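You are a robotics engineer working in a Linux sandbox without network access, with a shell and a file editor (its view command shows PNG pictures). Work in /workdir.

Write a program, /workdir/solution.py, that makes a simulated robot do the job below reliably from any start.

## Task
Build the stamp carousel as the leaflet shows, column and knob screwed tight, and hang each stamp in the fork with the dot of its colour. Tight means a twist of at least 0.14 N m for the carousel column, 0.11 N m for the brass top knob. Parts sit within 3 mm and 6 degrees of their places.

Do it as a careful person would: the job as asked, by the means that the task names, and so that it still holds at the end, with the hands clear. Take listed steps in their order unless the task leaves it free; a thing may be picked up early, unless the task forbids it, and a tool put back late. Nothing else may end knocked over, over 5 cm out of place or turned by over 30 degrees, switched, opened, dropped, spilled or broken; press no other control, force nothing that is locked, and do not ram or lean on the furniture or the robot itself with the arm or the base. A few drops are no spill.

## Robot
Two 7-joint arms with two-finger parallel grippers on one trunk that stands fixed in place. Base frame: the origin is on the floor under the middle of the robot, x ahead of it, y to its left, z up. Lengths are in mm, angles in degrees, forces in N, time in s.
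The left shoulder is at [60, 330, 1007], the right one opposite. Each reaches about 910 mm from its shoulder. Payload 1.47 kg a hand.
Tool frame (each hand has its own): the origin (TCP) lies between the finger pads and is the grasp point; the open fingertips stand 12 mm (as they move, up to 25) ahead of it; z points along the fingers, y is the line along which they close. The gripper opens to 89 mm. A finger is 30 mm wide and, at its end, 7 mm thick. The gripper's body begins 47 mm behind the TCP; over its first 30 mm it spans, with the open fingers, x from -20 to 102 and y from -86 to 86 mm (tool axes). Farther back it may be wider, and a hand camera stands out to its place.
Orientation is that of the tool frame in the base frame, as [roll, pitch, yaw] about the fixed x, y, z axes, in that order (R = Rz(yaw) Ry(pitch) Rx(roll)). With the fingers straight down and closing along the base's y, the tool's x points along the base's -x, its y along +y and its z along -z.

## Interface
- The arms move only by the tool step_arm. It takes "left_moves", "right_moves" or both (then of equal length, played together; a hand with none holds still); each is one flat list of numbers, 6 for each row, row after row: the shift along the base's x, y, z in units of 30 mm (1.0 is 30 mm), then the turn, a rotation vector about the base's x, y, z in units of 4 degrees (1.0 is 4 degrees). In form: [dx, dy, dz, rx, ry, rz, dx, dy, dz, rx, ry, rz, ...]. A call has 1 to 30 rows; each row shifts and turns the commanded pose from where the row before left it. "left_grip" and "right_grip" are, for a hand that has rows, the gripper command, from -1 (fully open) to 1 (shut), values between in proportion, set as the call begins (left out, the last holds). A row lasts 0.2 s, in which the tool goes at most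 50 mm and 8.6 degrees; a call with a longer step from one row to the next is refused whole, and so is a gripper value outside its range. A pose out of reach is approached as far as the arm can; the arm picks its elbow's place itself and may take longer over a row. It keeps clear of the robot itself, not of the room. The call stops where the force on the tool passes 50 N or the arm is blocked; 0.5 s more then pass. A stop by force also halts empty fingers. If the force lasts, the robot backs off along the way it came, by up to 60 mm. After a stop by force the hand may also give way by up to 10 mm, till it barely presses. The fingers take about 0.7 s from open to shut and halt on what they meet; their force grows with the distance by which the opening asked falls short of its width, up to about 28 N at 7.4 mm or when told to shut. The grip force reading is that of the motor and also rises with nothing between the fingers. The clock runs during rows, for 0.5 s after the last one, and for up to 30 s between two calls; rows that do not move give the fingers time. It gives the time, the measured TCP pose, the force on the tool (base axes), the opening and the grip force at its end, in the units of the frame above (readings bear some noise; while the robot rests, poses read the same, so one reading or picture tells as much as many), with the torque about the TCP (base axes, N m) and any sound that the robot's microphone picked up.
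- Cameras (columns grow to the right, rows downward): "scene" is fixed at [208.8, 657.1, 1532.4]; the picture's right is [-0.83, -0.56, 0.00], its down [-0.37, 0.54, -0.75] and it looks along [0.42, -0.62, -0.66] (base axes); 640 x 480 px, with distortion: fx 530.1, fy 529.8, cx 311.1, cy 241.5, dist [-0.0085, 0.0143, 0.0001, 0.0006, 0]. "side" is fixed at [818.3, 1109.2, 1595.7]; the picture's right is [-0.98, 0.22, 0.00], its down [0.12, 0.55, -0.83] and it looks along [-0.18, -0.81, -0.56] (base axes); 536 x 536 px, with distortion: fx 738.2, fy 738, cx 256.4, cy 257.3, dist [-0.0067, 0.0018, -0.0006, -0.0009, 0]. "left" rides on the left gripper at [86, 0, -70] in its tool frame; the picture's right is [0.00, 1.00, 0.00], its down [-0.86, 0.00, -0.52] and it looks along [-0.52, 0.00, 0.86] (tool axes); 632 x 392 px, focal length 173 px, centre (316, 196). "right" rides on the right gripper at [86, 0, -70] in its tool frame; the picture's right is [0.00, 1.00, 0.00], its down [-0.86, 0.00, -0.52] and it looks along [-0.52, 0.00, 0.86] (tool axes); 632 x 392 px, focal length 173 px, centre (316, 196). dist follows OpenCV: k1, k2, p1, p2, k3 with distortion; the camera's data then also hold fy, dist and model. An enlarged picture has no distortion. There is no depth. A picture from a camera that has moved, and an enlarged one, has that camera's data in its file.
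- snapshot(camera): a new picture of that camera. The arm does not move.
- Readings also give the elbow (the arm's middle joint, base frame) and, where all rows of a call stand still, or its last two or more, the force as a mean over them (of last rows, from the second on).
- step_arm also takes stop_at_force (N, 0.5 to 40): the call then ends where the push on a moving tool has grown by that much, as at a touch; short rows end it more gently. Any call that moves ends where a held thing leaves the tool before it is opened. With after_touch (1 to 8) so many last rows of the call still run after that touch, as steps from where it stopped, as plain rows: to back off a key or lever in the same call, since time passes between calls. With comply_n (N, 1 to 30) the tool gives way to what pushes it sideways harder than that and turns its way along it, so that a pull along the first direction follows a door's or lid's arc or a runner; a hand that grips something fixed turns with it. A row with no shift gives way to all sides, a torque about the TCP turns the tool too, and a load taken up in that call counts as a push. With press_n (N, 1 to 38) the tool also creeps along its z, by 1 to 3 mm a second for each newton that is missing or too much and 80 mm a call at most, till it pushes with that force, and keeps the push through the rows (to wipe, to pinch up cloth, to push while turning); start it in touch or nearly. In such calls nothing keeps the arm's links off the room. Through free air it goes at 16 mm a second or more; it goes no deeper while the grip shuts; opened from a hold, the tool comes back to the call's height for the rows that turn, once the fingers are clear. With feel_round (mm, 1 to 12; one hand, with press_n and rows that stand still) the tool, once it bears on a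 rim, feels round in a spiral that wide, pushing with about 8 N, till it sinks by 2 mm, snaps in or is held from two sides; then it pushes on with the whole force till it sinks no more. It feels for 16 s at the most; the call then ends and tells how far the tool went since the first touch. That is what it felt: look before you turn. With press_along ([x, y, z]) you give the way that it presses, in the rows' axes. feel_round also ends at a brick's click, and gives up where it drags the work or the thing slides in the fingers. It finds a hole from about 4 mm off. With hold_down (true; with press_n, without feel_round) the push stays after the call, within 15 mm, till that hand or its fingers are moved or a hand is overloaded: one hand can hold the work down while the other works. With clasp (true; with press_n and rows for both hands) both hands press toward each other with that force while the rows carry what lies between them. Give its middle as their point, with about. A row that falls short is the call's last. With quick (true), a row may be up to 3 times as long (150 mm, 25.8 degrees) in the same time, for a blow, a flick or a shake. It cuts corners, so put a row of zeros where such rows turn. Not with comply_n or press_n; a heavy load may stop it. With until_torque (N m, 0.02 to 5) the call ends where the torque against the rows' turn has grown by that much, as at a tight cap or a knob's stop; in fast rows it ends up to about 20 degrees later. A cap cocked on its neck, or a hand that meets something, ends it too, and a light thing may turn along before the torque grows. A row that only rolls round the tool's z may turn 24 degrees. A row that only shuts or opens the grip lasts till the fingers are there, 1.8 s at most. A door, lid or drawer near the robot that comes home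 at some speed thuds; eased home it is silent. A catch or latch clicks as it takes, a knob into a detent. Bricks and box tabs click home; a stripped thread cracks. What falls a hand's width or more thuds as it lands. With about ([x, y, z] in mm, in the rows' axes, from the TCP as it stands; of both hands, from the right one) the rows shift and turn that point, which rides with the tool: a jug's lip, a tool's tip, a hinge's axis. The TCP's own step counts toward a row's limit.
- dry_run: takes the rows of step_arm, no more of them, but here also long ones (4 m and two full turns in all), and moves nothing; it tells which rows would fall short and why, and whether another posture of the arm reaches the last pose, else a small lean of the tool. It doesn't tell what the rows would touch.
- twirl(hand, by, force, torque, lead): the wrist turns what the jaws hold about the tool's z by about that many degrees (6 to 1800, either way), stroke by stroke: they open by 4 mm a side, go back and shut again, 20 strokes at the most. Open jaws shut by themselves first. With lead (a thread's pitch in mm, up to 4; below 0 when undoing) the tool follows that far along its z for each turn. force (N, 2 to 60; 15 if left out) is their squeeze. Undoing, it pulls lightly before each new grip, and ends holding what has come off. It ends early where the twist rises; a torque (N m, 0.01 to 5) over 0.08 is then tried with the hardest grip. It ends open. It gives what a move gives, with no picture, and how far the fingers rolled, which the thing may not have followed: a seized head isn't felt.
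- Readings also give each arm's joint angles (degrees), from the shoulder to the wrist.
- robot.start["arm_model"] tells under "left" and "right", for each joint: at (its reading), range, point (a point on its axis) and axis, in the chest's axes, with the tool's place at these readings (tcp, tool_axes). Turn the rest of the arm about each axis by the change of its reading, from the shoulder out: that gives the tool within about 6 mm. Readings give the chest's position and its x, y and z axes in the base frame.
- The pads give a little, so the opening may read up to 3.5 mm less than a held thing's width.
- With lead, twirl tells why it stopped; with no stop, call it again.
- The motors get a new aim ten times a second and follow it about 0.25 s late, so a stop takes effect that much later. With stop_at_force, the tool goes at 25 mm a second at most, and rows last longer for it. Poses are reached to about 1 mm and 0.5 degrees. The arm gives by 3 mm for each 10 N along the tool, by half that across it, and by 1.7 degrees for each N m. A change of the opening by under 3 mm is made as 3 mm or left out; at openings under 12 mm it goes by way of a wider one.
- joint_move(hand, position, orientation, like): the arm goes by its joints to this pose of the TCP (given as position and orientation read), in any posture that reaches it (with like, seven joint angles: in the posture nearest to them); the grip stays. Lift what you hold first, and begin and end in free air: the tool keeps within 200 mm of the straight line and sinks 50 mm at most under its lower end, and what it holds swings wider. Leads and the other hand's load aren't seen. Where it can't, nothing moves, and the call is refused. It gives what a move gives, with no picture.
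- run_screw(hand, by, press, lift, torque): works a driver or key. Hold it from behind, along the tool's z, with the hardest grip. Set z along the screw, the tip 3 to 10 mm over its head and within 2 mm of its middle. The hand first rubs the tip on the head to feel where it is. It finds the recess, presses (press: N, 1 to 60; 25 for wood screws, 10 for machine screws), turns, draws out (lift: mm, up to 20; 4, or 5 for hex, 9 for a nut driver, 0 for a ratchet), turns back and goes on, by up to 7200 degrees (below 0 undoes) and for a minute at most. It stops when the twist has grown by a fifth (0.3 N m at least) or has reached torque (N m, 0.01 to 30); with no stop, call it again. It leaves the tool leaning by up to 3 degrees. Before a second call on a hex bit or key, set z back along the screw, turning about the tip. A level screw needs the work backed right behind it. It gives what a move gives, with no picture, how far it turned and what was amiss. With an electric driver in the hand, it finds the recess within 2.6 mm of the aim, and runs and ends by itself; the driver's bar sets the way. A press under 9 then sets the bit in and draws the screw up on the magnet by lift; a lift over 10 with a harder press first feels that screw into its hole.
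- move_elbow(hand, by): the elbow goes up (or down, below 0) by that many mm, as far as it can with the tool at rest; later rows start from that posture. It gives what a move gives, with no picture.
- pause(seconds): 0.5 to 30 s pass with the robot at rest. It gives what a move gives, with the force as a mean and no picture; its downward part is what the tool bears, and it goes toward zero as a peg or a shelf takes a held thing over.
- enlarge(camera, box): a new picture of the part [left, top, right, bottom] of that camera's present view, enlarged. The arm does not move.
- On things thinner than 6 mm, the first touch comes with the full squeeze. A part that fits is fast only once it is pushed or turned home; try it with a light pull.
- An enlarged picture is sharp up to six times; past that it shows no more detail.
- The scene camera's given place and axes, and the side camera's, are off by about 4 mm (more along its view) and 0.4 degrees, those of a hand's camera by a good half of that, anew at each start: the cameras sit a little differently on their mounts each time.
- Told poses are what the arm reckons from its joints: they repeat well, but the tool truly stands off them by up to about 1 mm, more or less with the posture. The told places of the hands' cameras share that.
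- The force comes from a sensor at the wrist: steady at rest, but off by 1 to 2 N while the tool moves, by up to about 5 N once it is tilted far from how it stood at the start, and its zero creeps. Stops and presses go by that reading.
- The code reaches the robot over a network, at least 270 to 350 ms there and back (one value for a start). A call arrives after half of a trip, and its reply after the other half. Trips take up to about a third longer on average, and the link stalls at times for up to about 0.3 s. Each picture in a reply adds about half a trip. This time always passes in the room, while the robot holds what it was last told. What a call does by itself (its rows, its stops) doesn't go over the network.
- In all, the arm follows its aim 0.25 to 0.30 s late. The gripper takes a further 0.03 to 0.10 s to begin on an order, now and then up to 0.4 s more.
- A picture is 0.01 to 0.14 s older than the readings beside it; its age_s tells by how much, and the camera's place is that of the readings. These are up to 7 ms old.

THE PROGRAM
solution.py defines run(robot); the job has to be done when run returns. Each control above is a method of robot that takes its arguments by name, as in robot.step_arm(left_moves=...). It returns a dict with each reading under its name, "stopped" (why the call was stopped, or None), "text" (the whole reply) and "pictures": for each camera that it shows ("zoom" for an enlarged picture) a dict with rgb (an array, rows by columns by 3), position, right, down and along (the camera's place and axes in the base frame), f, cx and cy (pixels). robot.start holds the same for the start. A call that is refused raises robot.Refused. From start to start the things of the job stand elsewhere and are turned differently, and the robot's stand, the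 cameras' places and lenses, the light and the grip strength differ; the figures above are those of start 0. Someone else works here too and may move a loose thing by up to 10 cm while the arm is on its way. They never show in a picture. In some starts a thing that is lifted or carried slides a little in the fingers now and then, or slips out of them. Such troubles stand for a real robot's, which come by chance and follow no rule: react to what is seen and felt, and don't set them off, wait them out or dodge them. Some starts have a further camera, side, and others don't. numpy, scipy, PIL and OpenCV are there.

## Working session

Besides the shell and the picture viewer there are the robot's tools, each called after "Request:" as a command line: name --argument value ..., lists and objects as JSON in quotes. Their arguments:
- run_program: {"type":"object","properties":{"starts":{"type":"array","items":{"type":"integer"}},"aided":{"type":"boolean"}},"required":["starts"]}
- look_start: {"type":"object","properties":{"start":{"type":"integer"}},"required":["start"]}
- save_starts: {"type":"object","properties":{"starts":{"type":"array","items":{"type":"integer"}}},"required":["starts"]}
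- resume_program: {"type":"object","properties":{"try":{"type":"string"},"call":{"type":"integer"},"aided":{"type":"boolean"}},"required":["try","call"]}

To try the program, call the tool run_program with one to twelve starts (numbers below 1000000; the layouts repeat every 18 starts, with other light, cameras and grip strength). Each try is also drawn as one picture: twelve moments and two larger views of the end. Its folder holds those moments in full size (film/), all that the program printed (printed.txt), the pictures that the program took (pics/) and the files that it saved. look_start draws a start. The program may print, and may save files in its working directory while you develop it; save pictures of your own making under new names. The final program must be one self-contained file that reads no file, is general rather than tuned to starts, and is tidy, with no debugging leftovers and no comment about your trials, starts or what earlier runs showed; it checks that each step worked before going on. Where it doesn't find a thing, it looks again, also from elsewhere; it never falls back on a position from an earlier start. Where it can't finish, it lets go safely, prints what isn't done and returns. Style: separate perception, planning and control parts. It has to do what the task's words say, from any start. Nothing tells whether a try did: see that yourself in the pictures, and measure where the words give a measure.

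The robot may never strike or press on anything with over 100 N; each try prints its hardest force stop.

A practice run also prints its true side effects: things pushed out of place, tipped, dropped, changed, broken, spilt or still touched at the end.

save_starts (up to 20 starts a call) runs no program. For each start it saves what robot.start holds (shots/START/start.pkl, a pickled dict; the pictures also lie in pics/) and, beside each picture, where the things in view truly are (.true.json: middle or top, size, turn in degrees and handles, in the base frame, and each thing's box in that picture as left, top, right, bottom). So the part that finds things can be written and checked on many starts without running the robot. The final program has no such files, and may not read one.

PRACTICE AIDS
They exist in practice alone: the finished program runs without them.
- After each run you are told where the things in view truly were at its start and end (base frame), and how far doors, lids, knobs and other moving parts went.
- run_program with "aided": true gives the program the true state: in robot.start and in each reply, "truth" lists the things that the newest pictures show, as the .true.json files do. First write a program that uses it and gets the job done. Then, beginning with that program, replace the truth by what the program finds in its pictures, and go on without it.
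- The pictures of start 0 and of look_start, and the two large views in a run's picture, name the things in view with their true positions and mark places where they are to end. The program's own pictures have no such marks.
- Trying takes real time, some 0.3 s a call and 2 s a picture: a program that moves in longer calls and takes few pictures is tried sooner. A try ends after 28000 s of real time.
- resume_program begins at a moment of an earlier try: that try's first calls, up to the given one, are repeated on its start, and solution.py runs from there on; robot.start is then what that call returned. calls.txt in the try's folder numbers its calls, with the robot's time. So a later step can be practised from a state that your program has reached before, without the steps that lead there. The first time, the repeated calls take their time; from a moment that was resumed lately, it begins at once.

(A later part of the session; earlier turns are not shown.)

```bash
cd /workdir && wc -l src/*.py dev/*.py && cat src/p1_models.py
```

```text
   261 src/p1_models.py
   352 src/p2_perception.py
   379 src/p3_planning.py
   128 src/p4_control.py
   412 src/p5_job.py
    60 dev/base0.py
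    31 dev/c1.py
    33 dev/col1.py
    33 dev/e1.py
    22 dev/e2.py
    22 dev/e3.py
    24 dev/e4.py
    67 dev/eng0.py
   121 dev/hooks.py
    44 dev/m1.py
    17 dev/off.py
    23 dev/t1.py
    16 dev/t2.py
     6 dev/t3.py
    43 dev/t4.py
  2094 total
"""Builds the stamp carousel: column on foot, wheel on column, knob on top, six stamps in their forks.

Lengths are in mm and angles in degrees. The file has five parts: models, perception, planning,
control and the job. A hand's pose is q = (x, y, z, azimuth, tilt): the tool's x points toward the
azimuth, the fingers lean that way by the tilt, and the line along which they close stays level.
"""
import itertools
from functools import lru_cache

import cv2
import numpy as np
from scipy.optimize import linear_sum_assignment
from scipy.spatial.transform import Rotation

# ======================================================================================
# Models: frames, solids, the parts and the hand
# ======================================================================================

TABLE = 800.0
WORK_AREA = (330.0, 940.0, -620.0, 620.0)
SHOULDERS = {"left": np.array([60.0, 330.0, 1007.0]), "right": np.array([60.0, -330.0, 1007.0])}
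COLOURS = ("red", "yellow", "green", "blue", "purple", "black")

COLUMN_SEAT, WHEEL_SEAT, KNOB_SEAT = 24.0, 130.0, 152.0    # heights over the foot's underside
PLATE = 3.0                                                # thickness of the wheel
DOT_RING, FORK_RING = 32.0, 56.6                           # radii on the wheel
STAMP_HANG = 54.0                                          # height of a stamp's head underside
LEAFLET_LEAN = 30.0
FINGERTIP = 25.5                                           # ahead of the TCP, fingers near shut


class Trouble(Exception):
    """A step did not work out; it may be tried again."""


def wrap(angle):
    return (np.asarray(angle) + 180.0) % 360.0 - 180.0


def heading(angle):
    return np.array([np.cos(np.radians(angle)), np.sin(np.radians(angle)), 0.0])


def frame(place=(0, 0, 0), yaw=0.0, pitch=0.0, roll=0.0):
    result = np.eye(4)
    result[:3, :3] = Rotation.from_euler("xyz", [roll, pitch, yaw], degrees=True).as_matrix()
    result[:3, 3] = place
    return result


def nudge(step):
    """The frame for a shift (three numbers) and a rotation vector (three more)."""
    result = np.eye(4)
    result[:3, :3] = Rotation.from_rotvec(step[3:6], degrees=True).as_matrix()
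    result[:3, 3] = step[:3]
    return result


def inverse(pose):
    return np.linalg.inv(pose)


def carry(pose, points):
    """Points moved by a frame, or by each of a stack of frames."""
    shift = pose[..., None, :3, 3] if pose.ndim > 2 else pose[:3, 3]
    return np.asarray(points, float) @ np.swapaxes(pose[..., :3, :3], -1, -2) + shift


def yaw_of(pose):
    return float(np.degrees(np.arctan2(-pose[0, 1], pose[1, 1])))


def lean_of(pose):
    return float(np.degrees(np.arccos(np.clip(pose[2, 2], -1, 1))))


def tool_frame(q):
    q = np.asarray(q, float)
    ca, sa = np.cos(np.radians(q[..., 3])), np.sin(np.radians(q[..., 3]))
    ct, st = np.cos(np.radians(q[..., 4])), np.sin(np.radians(q[..., 4]))
    zero = np.zeros_like(ca)
    rows = [[ct * ca, sa, st * ca, q[..., 0]], [ct * sa, -ca, st * sa, q[..., 1]],
            [st, zero, -ct, q[..., 2]], [zero, zero, zero, zero + 1]]
    return np.stack([np.stack(row, -1) for row in rows], -2)


def tool_pose(tool):
    azimuth = np.degrees(np.arctan2(tool[0, 1], -tool[1, 1]))
    return np.r_[tool[:3, 3], azimuth, np.degrees(np.arctan2(tool[2, 0], -tool[2, 2]))]


def shifted(q, shift):
    return np.asarray(q, float) + np.r_[shift, 0.0, 0.0]


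def raised(q, height):
    return shifted(q, (0.0, 0.0, height))


class Solid:
    """A convex piece: its corners give the outline, a box or cylinder round it the distance."""

    def __init__(self, corners, is_round):
        self.corners, self.is_round = np.asarray(corners, float), is_round
        low, high = self.corners.min(0), self.corners.max(0)
        self.middle, self.half = (low + high) / 2, (high - low) / 2

    def distance(self, points):
        gap = np.abs(points - self.middle)
        if self.is_round:
            gap = np.stack([np.hypot(gap[..., 0], gap[..., 1]), gap[..., 2]], -1) - self.half[1:]
        else:
            gap = gap - self.half
        return np.linalg.norm(np.maximum(gap, 0), axis=-1) + np.minimum(gap.max(-1), 0)

    def skin(self, step):
        """Points spread over the surface, about a step apart."""
        axes = [np.linspace(-h, h, int(np.ceil(2 * h / step)) + 1) for h in self.half]
        points = np.stack(np.meshgrid(*axes), -1).reshape(-1, 3)
        points = points[(np.abs(points) > self.half - 1e-6).any(1)]
        if self.is_round:
            radius = np.maximum(np.hypot(points[:, 0], points[:, 1]), 1e-6)
            points[:, :2] *= np.minimum(1, self.half[0] / radius)[:, None]
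        return points + self.middle


def turned(*profile, at=(0, 0, 0)):
    """A solid of revolution through these (radius, height) points."""
    count = 4 * int(4 * np.sqrt(max(r for r, _ in profile)))
    angles = np.linspace(0, 2 * np.pi, count, endpoint=False)
    rings = [np.c_[r * np.cos(angles), r * np.sin(angles), np.full(count, z)] for r, z in profile]
    return Solid(np.concatenate(rings) + at, True)


def block(xs, ys, zs):
    return Solid(list(itertools.product(xs, ys, zs)), False)


class Part:
    """A thing of the job: its shape, how it is gripped, and where it is believed to be."""

    def __init__(self, name, paint, solids, grip_height=0.0, lowest_tip=0.0, width=0.0, yaws=(0,)):
        self.name, self.paint, self.solids = name, paint, solids
        self.grip_height, self.lowest_tip, self.width = grip_height, lowest_tip, width
        self.yaws = yaws            # the turns about its axis at which it looks different
        self.marks = solids         # what is measured for an exact pose
        self.bulk = solids          # what the hand keeps clear of
        self.skin = np.concatenate([solid.skin(11.0) for solid in solids[:4]])
        self.height = max(solid.corners[:, 2].max() for solid in solids)
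        self.radius = max(np.hypot(*solid.corners[:, :2].T).max() for solid in solids)
        self.pose = None
        self.mounted = False
        self.label = 0.0            # stamps: evidence that the label is on the -y face of the pose

    @property
    def place(self):
        return self.pose[:3, 3]


def make_stamp(colour):
    solids = [block((-20, 20), (-10.5, 10.5), (2.5, 17)), turned((8.3, 17), (8.3, 20), (4.75, 32)),
              turned((4.75, 32), (4.75, 54)), turned((10.8, 54), (12, 58), (12, 68), (8, 74))]
    return Part(colour + " stamp", colour, solids, 63.0, 56.5, 24.0, range(0, 180, 15))


def make_wheel():
    wheel = Part("wheel", "grey", [turned((75, 0), (75, PLATE)), turned((13, PLATE), (13, 21))],
                 13.0, 5.0, 26.0, range(0, 60, 6))
    wheel.marks = [turned((6.05, PLATE), at=DOT_RING * heading(60 * k)) for k in range(6)]
    return wheel


def make_foot():
    solids = [turned((64, 0), (64, 9), (62, 11), (13, 19)), turned((13, 19), (13, 24)),
              turned((4, 24), (4, 38))]
    foot = Part("foot", "black", solids, 22.0, 19.0, 26.0)
    foot.marks = solids[:1]
    return foot


def make_column():
    solids = [turned((11, 0), (11, 106)), turned((5, 106), (5, 128)), turned((3, 128), (3, 139))]
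    return Part("column", "steel", solids, 93.0, 80.0, 22.0)


def make_knob():
    solids = [turned((8, 0), (8, 15)), turned((14, 15), (14, 25), (12.3, 26.6))]
    return Part("knob", "brass", solids, 20.0, 5.0, 28.0)


def make_leaflet():
    """Its frame stands at the middle of the lower edge, with z up the leaning sheet."""
    sheet = block((0, 5), np.linspace(-210, 210, 9), np.linspace(0, 300, 9))
    leaflet = Part("leaflet", "grey", [sheet])
    leaflet.bulk = [block((-4, 150), (-214, 214), (-4, 304))]
    return leaflet


CAMERA_MOUNT = np.array([[0, -0.8559, -0.5172, 86], [1, 0, 0, 0], [0, -0.5172, 0.8559, -70], [0, 0, 0, 1]])
PICTURE = (632, 392)
FOCAL = 173.3


@lru_cache(maxsize=None)
def finger_solids(opening):
    """Fingers, linkage and palm in the tool frame, at an opening in whole mm."""
    tip = np.interp(opening, (22, 40, 60, 89), (FINGERTIP, 24.5, 21.5, 13))
    solids = [block((-20, 20), (-52, 52), (-80, -47))]
    for side in (-1, 1):
        inner = side * opening / 2
        solids += [block((-14, 14), (inner, inner + side * 7), (tip - 16, tip)),
                   block((-15, 15), (inner, inner + side * 13), (tip - 40, tip - 16)),
                   block((-16, 16), (inner, inner + side * 22), (tip - 58, tip - 40)),
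                   block((-16, 16), (inner, inner + side * 42), (-80, tip - 58))]
    return solids


@lru_cache(maxsize=None)
def hand_skin(opening):
    """Points on the whole hand in the tool frame: fingers, body, camera with its stalk, wrist."""
    bulk = [block((-29, 29), (-52, 52), (-110, -80)), block((-38, 38), (-52, 52), (-150, -110)),
            block((66, 106), (-24, 24), (-92, -47)), block((38, 80), (-10, 10), (-135, -85)),
            block((-64, -38), (-22, 22), (-155, -100)), turned((50, -290), (50, -150))]
    return np.concatenate([solid.skin(12.0) for solid in finger_solids(opening)]
                          + [solid.skin(20.0) for solid in bulk])


class Scene:
    """All that is believed about the things on the table."""

    def __init__(self):
        self.leaflet, self.foot, self.column = make_leaflet(), make_foot(), make_column()
        self.wheel, self.knob = make_wheel(), make_knob()
        self.stamps = [make_stamp(colour) for colour in COLOURS]
        self.parts = [self.leaflet, self.foot, self.wheel, *self.stamps, self.knob, self.column]
        self.forks = {}         # colour: direction of its fork in the wheel's frame
        self.table_span = None  # the corners of a rectangle that is known to be table
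        self.is_surveyed = False

    def floor(self):
        """The height below which the hand may not go: over everything, while nothing is known."""
        return TABLE - 3 if self.is_surveyed else TABLE + self.column.height

    def wall(self):
        return 700.0 if self.leaflet.pose is None else self.leaflet.place[0] + 180

    def tallest_loose(self):
        return TABLE + max(part.height * (not part.mounted) for part in self.parts[1:])

    def placed(self, without=()):
        return [part for part in self.parts if part.pose is not None and part not in without]

    def seat(self, part):
        """Where a part belongs on the carousel."""
        if part in self.stamps:
            fork = self.forks[part.paint]
            spot = FORK_RING * heading(fork) + (0, 0, PLATE - STAMP_HANG)
            return self.wheel.pose @ frame(spot, fork + 90)
        height = {self.column: COLUMN_SEAT, self.wheel: WHEEL_SEAT, self.knob: KNOB_SEAT}[part]
        return frame(self.foot.place + (0, 0, height))
```

```bash
cd /workdir && cat src/p2_perception.py
```

```text
# ======================================================================================
# Perception: the parts' outlines are matched with the hand cameras' pictures
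# ======================================================================================

# Log(red / green), log(blue / green) and log brightness, each as a difference from the table's.
PAINTS = {"red": (1.59, 0.03, -1.0), "yellow": (0.2, -1.96, -0.6), "green": (-1.03, -0.84, -1.0),
          "blue": (-0.42, 1.18, -0.8), "purple": (0.52, 1.16, -0.65), "black": (-0.05, 0.1, -1.2),
          "brass": (0.32, -1.02, -0.7)}


def ramp(value, zero, one):
    return np.clip((value - zero) / (one - zero), 0, 1)


def sample(image, pixels):
    """The image's values at these (column, row) positions."""
    flat = pixels.reshape(-1, 2).astype(np.float32)
    count = len(flat)
    grid = np.concatenate([flat, np.zeros((1024 - count % 1024, 2), np.float32)]).reshape(-1, 1024, 2)
    values = cv2.remap(image, grid, None, cv2.INTER_LINEAR, borderMode=cv2.BORDER_REPLICATE)
    return values.reshape(-1, *image.shape[2:])[:count].reshape(pixels.shape[:-1] + image.shape[2:])


class Camera:
    """What is learnt about a hand camera: its error on the mount, and the table's colour in it."""

    def __init__(self):
        self.error = np.eye(4)
        self.table_tint = np.zeros(3, np.float32)


class View:
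    """The geometry of what a hand camera sees from one pose."""

    def __init__(self, camera, tool, opening, load=None):
        self.camera, self.tool, self.opening, self.load = camera, tool, int(round(opening)), load
        self.size, self.focal, self.centre = PICTURE, FOCAL, np.array(PICTURE) / 2

    @property
    def eye(self):
        return self.tool @ CAMERA_MOUNT @ self.camera.error

    def project(self, points, eye=None):
        local = carry(inverse(self.eye if eye is None else eye), points)
        return local[..., :2] / np.maximum(local[..., 2:], 1.0) * self.focal + self.centre - 0.5

    def scale(self, points):
        """Pixels for each mm at these points."""
        return self.focal / np.maximum(carry(inverse(self.eye), points)[..., 2], 20.0)

    def cover(self, scene, subject):
        """For each pixel, the height below which the subject may be hidden by something else."""
        shapes = [(np.inf, carry(self.tool, solid.corners)) for solid in finger_solids(self.opening)]
        if self.load and self.load[0] is not subject:
            part, grasp = self.load
            shapes += [(np.inf, carry(self.tool @ grasp, solid.corners)) for solid in part.solids]
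        for part in scene.placed(without=[subject]):
            corners = [carry(part.pose, solid.corners) for solid in part.solids]
            shapes += [(points[:, 2].max(), points) for points in corners]
        heights = np.zeros(self.size[::-1], np.float32)
        for top, points in sorted(shapes, key=lambda shape: shape[0]):
            points = points[carry(inverse(self.eye), points)[:, 2] > 10]
            if len(points) > 2:
                hull = cv2.convexHull(self.project(points).round().astype(np.int32))
                cv2.fillConvexPoly(heights, hull, float(min(top, 5000.0)))
        rim = 2 * int(1 + self.focal / FOCAL) + 1
        heights = cv2.dilate(heights, np.ones((rim, rim), np.uint8))
        heights[:3], heights[-3:], heights[:, :3], heights[:, -3:] = (5000.0,) * 4
        return heights

    def shows(self, cover, points):
        return sample(cover, self.project(points)) < points[..., 2] + 2.0


class Picture(View):
    """A view with its image."""

    def __init__(self, camera, data, opening, load=None):
        left, _, right = np.linalg.svd(np.array([data["right"], data["down"], data["along"]], float).T)
        eye = np.eye(4)
        eye[:3, :3], eye[:3, 3] = left @ right, data["position"]
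        super().__init__(camera, eye @ inverse(CAMERA_MOUNT), opening, load)
        self.size, self.focal = data["rgb"].shape[1::-1], data["f"]
        self.centre = np.array([data["cx"], data["cy"]], float)
        self.image = cv2.GaussianBlur(data["rgb"].astype(np.float32), (0, 0), 0.9)
        logs = np.log(self.image + 6)
        self.tints = np.dstack([logs[..., 0] - logs[..., 1], logs[..., 2] - logs[..., 1], logs.mean(2)])
        self.likenesses = {}

    def likeness(self, paint):
        """How well each pixel agrees with a paint, from 0 to 1."""
        if paint not in self.likenesses:
            red, blue, light = np.moveaxis(self.tints - self.camera.table_tint, 2, 0)
            chroma = np.hypot(red, blue)
            if paint == "black":
                like = ramp(light, -0.45, -0.85) * ramp(chroma, 0.5, 0.3)
            elif paint == "grey":
                like = ramp(blue, 0.03, 0.08) * ramp(chroma, 0.4, 0.25) * ramp(light, -0.9, -0.6)
            elif paint == "steel":
                like = ramp(chroma, 0.35, 0.2) * ramp(light, -1.3, -0.9)
            elif paint == "any":
                like = np.ones_like(red)
            else:
                tint = PAINTS[paint]
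                off = np.abs(wrap(np.degrees(np.arctan2(blue, red) - np.arctan2(tint[1], tint[0]))))
                spread = 6 if paint in ("yellow", "brass") else 12
                like = ramp(off, 2 * spread, spread) * ramp(chroma / np.hypot(*tint[:2]), 0.2, 0.45)
            self.likenesses[paint] = like.astype(np.float32)
        return self.likenesses[paint]


def learn_table_tint(pictures):
    """The table fills most of the middle of the work area, so the median there is its colour."""
    grid = np.stack(np.meshgrid(np.arange(520, 700, 6), np.arange(-300, 400, 6), TABLE), -1).reshape(-1, 3)
    tints = []
    for picture in pictures:
        pixels = picture.project(grid)
        tints.append(sample(picture.tints, pixels[((pixels > 0) & (pixels < picture.size)).all(1)]))
    pictures[0].camera.table_tint = np.median(np.concatenate(tints), 0)


def outline(view, solids, pose, spacing):
    """Points of the part along its outline (own frame), and the outward normals in the picture."""
    eye = inverse(view.eye) @ pose
    corners = [solid.corners[carry(eye, solid.corners)[:, 2] > 20] for solid in solids]
    rings = []
    for points in corners:
        if len(points) > 2:
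            pixels = view.project(carry(pose, points))
            order = cv2.convexHull(pixels.astype(np.float32), returnPoints=False).ravel()
            along = np.roll(pixels[order], -1, 0) - pixels[order]
            length = np.linalg.norm(along, axis=1) + 1e-9
            rings.append((points[order], pixels[order], np.c_[along[:, 1], -along[:, 0]] / length[:, None], length))
    found, normals = [np.zeros((0, 3))], [np.zeros((0, 2))]
    for points, _, normal, length in rings:
        length = length / view.scale(carry(pose, points)).mean()
        walked = np.r_[0, np.cumsum(length)]
        stops = np.arange(spacing / 2, min(walked[-1], 4000), spacing)
        side = np.searchsorted(walked, stops) - 1
        share = ((stops - walked[side]) / length[side])[:, None]
        rim = points[side] * (1 - share) + np.roll(points, -1, 0)[side] * share
        pixels, free = view.project(carry(pose, rim)), np.ones(len(rim), bool)
        for other, their_pixels, their_normal, _ in rings:
            if other is not points and len(rim):
                free &= (pixels @ their_normal.T - (their_pixels * their_normal).sum(1)).max(1) > 1
        found.append(rim[free])
        normals.append(normal[side][free])
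    return np.concatenate(found), np.concatenate(normals)


class Look:
    """Some pictures, prepared for finding and measuring one part in them."""

    def __init__(self, scene, part, pictures):
        self.part, self.pictures = part, pictures
        self.covers = [picture.cover(scene, part) for picture in pictures]

    def __iter__(self):
        return zip(self.pictures, self.covers)

    def match(self, pose, shifts=np.zeros((1, 3)), slack=2.0, marks=False):
        """For the pose moved by each shift: the share of its outline that is an edge of its paint."""
        part = self.part
        solids, paint = self.features(marks)
        total, count = np.zeros(len(shifts)), np.zeros(len(shifts))
        for picture, cover in self:
            rim, normals = outline(picture, solids, pose, 3.0 if marks else 3.0 + part.radius / 12)
            if not len(rim):
                continue
            points = carry(pose, rim) + shifts[:, None]
            pixels = picture.project(points)
            step = np.maximum(slack * picture.scale(carry(pose, rim)), 1.5)[:, None] * normals
            inner, outer = sample(picture.image, pixels - step), sample(picture.image, pixels + step)
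            contrast = np.linalg.norm(inner - outer, axis=-1) / np.exp(picture.camera.table_tint[2])
            like = picture.likeness(paint)
            edge = ramp(contrast, 0.04, 0.2) * sample(like, pixels - step)
            if paint not in ("steel", "any"):
                edge *= 1 - 0.8 * sample(like, pixels + step)
            seen = sample(cover, pixels) < points[..., 2] + 2.0
            total += (edge * seen).sum(1)
            count += seen.sum(1)
        return total / (count + 10)

    def features(self, marks):
        part = self.part
        if marks and part.name == "wheel":
            return part.marks, "any"
        return (part.marks if marks else part.solids), part.paint

    def painted(self, points):
        """For each point: in what share of the pictures that show it there is the part's paint."""
        total, count = np.zeros(len(points)), np.zeros(len(points))
        for picture, cover in self:
            seen = picture.shows(cover, points)
            total += seen * sample(picture.likeness(self.part.paint), picture.project(points))
            count += seen
        return total / np.maximum(count, 1)

    def search(self, stances, area, step, core):
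        """The best (score, pose) for the part in one of these stances with its origin in the area."""
        best, cell = (0.0, None), 90.0
        offsets = np.arange(-cell / 2, cell / 2, step)
        shifts = np.stack(np.meshgrid(offsets, offsets, 0.0), -1).reshape(-1, 3)
        for x in np.arange(area[0], area[1], cell) + cell / 2:
            for y in np.arange(area[2], area[3], cell) + cell / 2:
                within = shifts[(shifts[:, 0] + x <= area[1]) & (shifts[:, 1] + y <= area[3])]
                for stance in stances:
                    pose = frame((x, y, 0)) @ stance
                    likely = within[self.painted(carry(pose, core) + within) > 0.45]
                    if len(likely):
                        scores = self.match(pose, likely, max(2.0, 0.75 * step))
                        if scores.max() > best[0]:
                            best = (scores.max(), frame(likely[scores.argmax()]) @ pose)
        return best

    def fit(self, pose, doubt, basis=None, reach=4.0, mount=None):
        """Pull the outline onto the edges. Doubt: how far each of the six motions of the basis may go.

        With mount (the same six for the camera), the camera's error is fitted along and kept."""
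        basis = frame(pose[:3, 3]) if basis is None else basis
        doubt = np.r_[doubt, np.zeros(6) if mount is None else mount]
        free = np.flatnonzero(doubt)
        camera, error = self.pictures[0].camera, self.pictures[0].camera.error
        solids, paint = self.features(True)
        motion = np.zeros(12)

        def moved(by):
            return basis @ nudge(by[:6]) @ inverse(basis) @ pose

        def across(picture, rim, normals, by):
            eye = picture.eye if mount is None else picture.tool @ CAMERA_MOUNT @ error @ nudge(by[6:])
            return (picture.project(carry(moved(by), rim), eye) * normals).sum(1)

        for span in np.geomspace(reach, min(reach, 0.8), 6):
            slopes, misses, weights = [np.zeros((0, len(free)))], [[]], [[]]
            for picture, cover in self:
                rim, normals = outline(picture, solids, moved(motion), 1.5 + self.part.radius / 60)
                seen = picture.shows(cover, carry(moved(motion), rim))
                if seen.sum() < 5:
                    continue
                rim, normals = rim[seen], normals[seen]
                points = carry(moved(motion), rim)
                scale = picture.scale(points)
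                miss, weight = nearest_edges(picture, paint, picture.project(points), normals, span * scale)
                now = across(picture, rim, normals, motion)
                slope = [across(picture, rim, normals, motion + 0.01 * np.eye(12)[k]) - now for k in free]
                slopes.append(np.array(slope).T / 0.01 / scale[:, None])
                misses.append(miss / scale)
                weights.append(weight)
            slope, miss, weight = np.concatenate(slopes), np.concatenate(misses), np.concatenate(weights)
            change, prior = np.zeros(len(free)), 1 / doubt[free] ** 2
            for _ in range(6):
                trust = weight / (1 + ((miss - slope @ change) / (span / 4)) ** 2) / 0.5 ** 2
                change = np.linalg.solve(slope.T @ (slope * trust[:, None]) + np.diag(prior),
                                         slope.T @ (trust * miss) - prior * motion[free])
            motion[free] += change
            if mount is not None:
                camera.error = error @ nudge(motion[6:])
        return moved(motion)


def nearest_edges(picture, paint, pixels, normals, spans):
    """Along each normal: how many pixels off the likeliest edge lies, and a weight for it."""
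    spans = np.maximum(spans, 2.0)
    ticks = np.linspace(-1.5, 1.5, 37)
    line = pixels[:, None] + (spans[:, None] * ticks)[..., None] * normals[:, None]
    aside = 1.5 * np.c_[-normals[:, 1], normals[:, 0]][:, None]
    profile = sum(sample(picture.image, line + k * aside) for k in (-1, 0, 1)) / 3
    jump = np.linalg.norm(profile[:, 6:] - profile[:, :-6], axis=2) / np.exp(picture.camera.table_tint[2])
    like = sample(picture.likeness(paint), line - 1.5 * normals[:, None])[:, :-6]
    ticks = ticks[3:-3]
    peaks = (jump[:, 1:-1] >= jump[:, :-2]) & (jump[:, 1:-1] >= jump[:, 2:])
    merit = (np.sqrt(jump) * (0.15 + like) * np.exp(-ticks ** 2))[:, 1:-1] * peaks
    best, rows = merit.argmax(1) + 1, np.arange(len(pixels))
    before, peak, after = jump[rows, best - 1], jump[rows, best], jump[rows, best + 1]
    between = np.clip(0.5 * (before - after) / np.minimum(before - 2 * peak + after, -1e-9), -1, 1)
    weight = ramp(peak, 0.01, 0.1) * (0.15 + 0.85 * like[rows, best]) * peaks.any(1)
    return (ticks[best] + between * (ticks[1] - ticks[0])) * spans, weight


def around(place, radius):
    return place[0] - radius, place[0] + radius, place[1] - radius, place[1] + radius


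def grid(radius, step):
    ticks = np.arange(-radius, radius + step / 2, step)
    return np.stack(np.meshgrid(ticks, ticks, 0.0), -1).reshape(-1, 3)


def best_turn(look, pose, yaws, shifts, slack=2.0, marks=False):
    """The best (score, pose) among these turns about the upright and these shifts."""
    options = []
    for yaw in yaws:
        turn = frame(pose[:3, 3], yaw) @ frame(-pose[:3, 3]) @ pose
        scores = look.match(turn, shifts, slack, marks)
        options.append((scores.max(), frame(shifts[scores.argmax()]) @ turn))
    return max(options, key=lambda option: option[0])


def find_leaflet(scene, pictures):
    look = Look(scene, scene.leaflet, pictures)
    stances = [frame((0, 0, TABLE + 4), yaw, LEAFLET_LEAN) for yaw in (-6, -3, 0, 3, 6)]
    score, pose = look.search(stances, (600, 950, -400, 400), 10.0, (0, 0, 6))
    if score < 0.3:
        return None
    _, pose = best_turn(look, pose, np.arange(-3, 3.1, 0.75), grid(10, 2.5), 3.0)
    return look.fit(pose, (5, 5, 0, 0, 0, 2))


def find_upright(scene, part, pictures, area):
    """The (score, pose) of a part that stands on the table, measured as well as the pictures allow."""
    look = Look(scene, part, pictures)
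    is_disc = part in (scene.foot, scene.wheel)
    yaws = (0, 45, 90, 135) if part in scene.stamps else (0,)
    core = (45, 0, 3) if is_disc else (0, 0, part.grip_height)
    _, pose = look.search([frame((0, 0, TABLE), yaw) for yaw in yaws], area, 6.0 if is_disc else 3.0, core)
    if pose is None:
        return 0.0, None
    _, pose = best_turn(look, pose, part.yaws, grid(4.5, 1.5), marks=True)
    pose = look.fit(pose, (5, 5, 0, 0, 0, 10 if len(part.yaws) > 1 else 0), reach=6.0 if part is scene.foot else 3.0)
    return look.match(pose, marks=True)[0], pose


def label_evidence(scene, stamp, pictures, pose):
    """Above zero if the label is on the -y face of a stamp at this pose, below zero if on the other."""
    evidence = 0.0
    for picture, cover in Look(scene, stamp, pictures):
        for side in (-1, 1):
            face = carry(pose, [(x, 10.5 * side, z) for x in np.linspace(-14, 14, 9) for z in (7, 10, 13)])
            sight = picture.eye[:3, 3] - face.mean(0)
            facing = side * pose[:3, 1] @ sight / np.linalg.norm(sight)
            seen = picture.shows(cover, face)
            painted = sample(picture.likeness(stamp.paint), picture.project(face))
            evidence += side * ramp(facing, 0.25, 0.5) * np.mean(seen * (2 * painted - 1.2))
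    return float(evidence)


def read_dots(scene, pictures):
    """Which colour belongs to which fork, and the worst misfit of a dot's colour."""
    wheel, tints = scene.wheel, []
    look = Look(scene, wheel, pictures)
    for k in range(6):
        spot = carry(wheel.pose, DOT_RING * heading(60 * k) + grid(2, 2) + (0, 0, PLATE))
        seen = [sample(picture.tints, picture.project(spot))[picture.shows(cover, spot)]
                - picture.camera.table_tint for picture, cover in look]
        seen = np.concatenate(seen)
        tints.append(np.median(seen, 0) if len(seen) else np.zeros(3))
    misfit = np.linalg.norm((np.array(tints)[:, None] - [PAINTS[c] for c in COLOURS]) * (1, 1, 0.4), axis=2)
    dots, colours = linear_sum_assignment(misfit ** 2)
    return {COLOURS[c]: 60.0 * k for k, c in zip(dots, colours)}, misfit[dots, colours].max()
```

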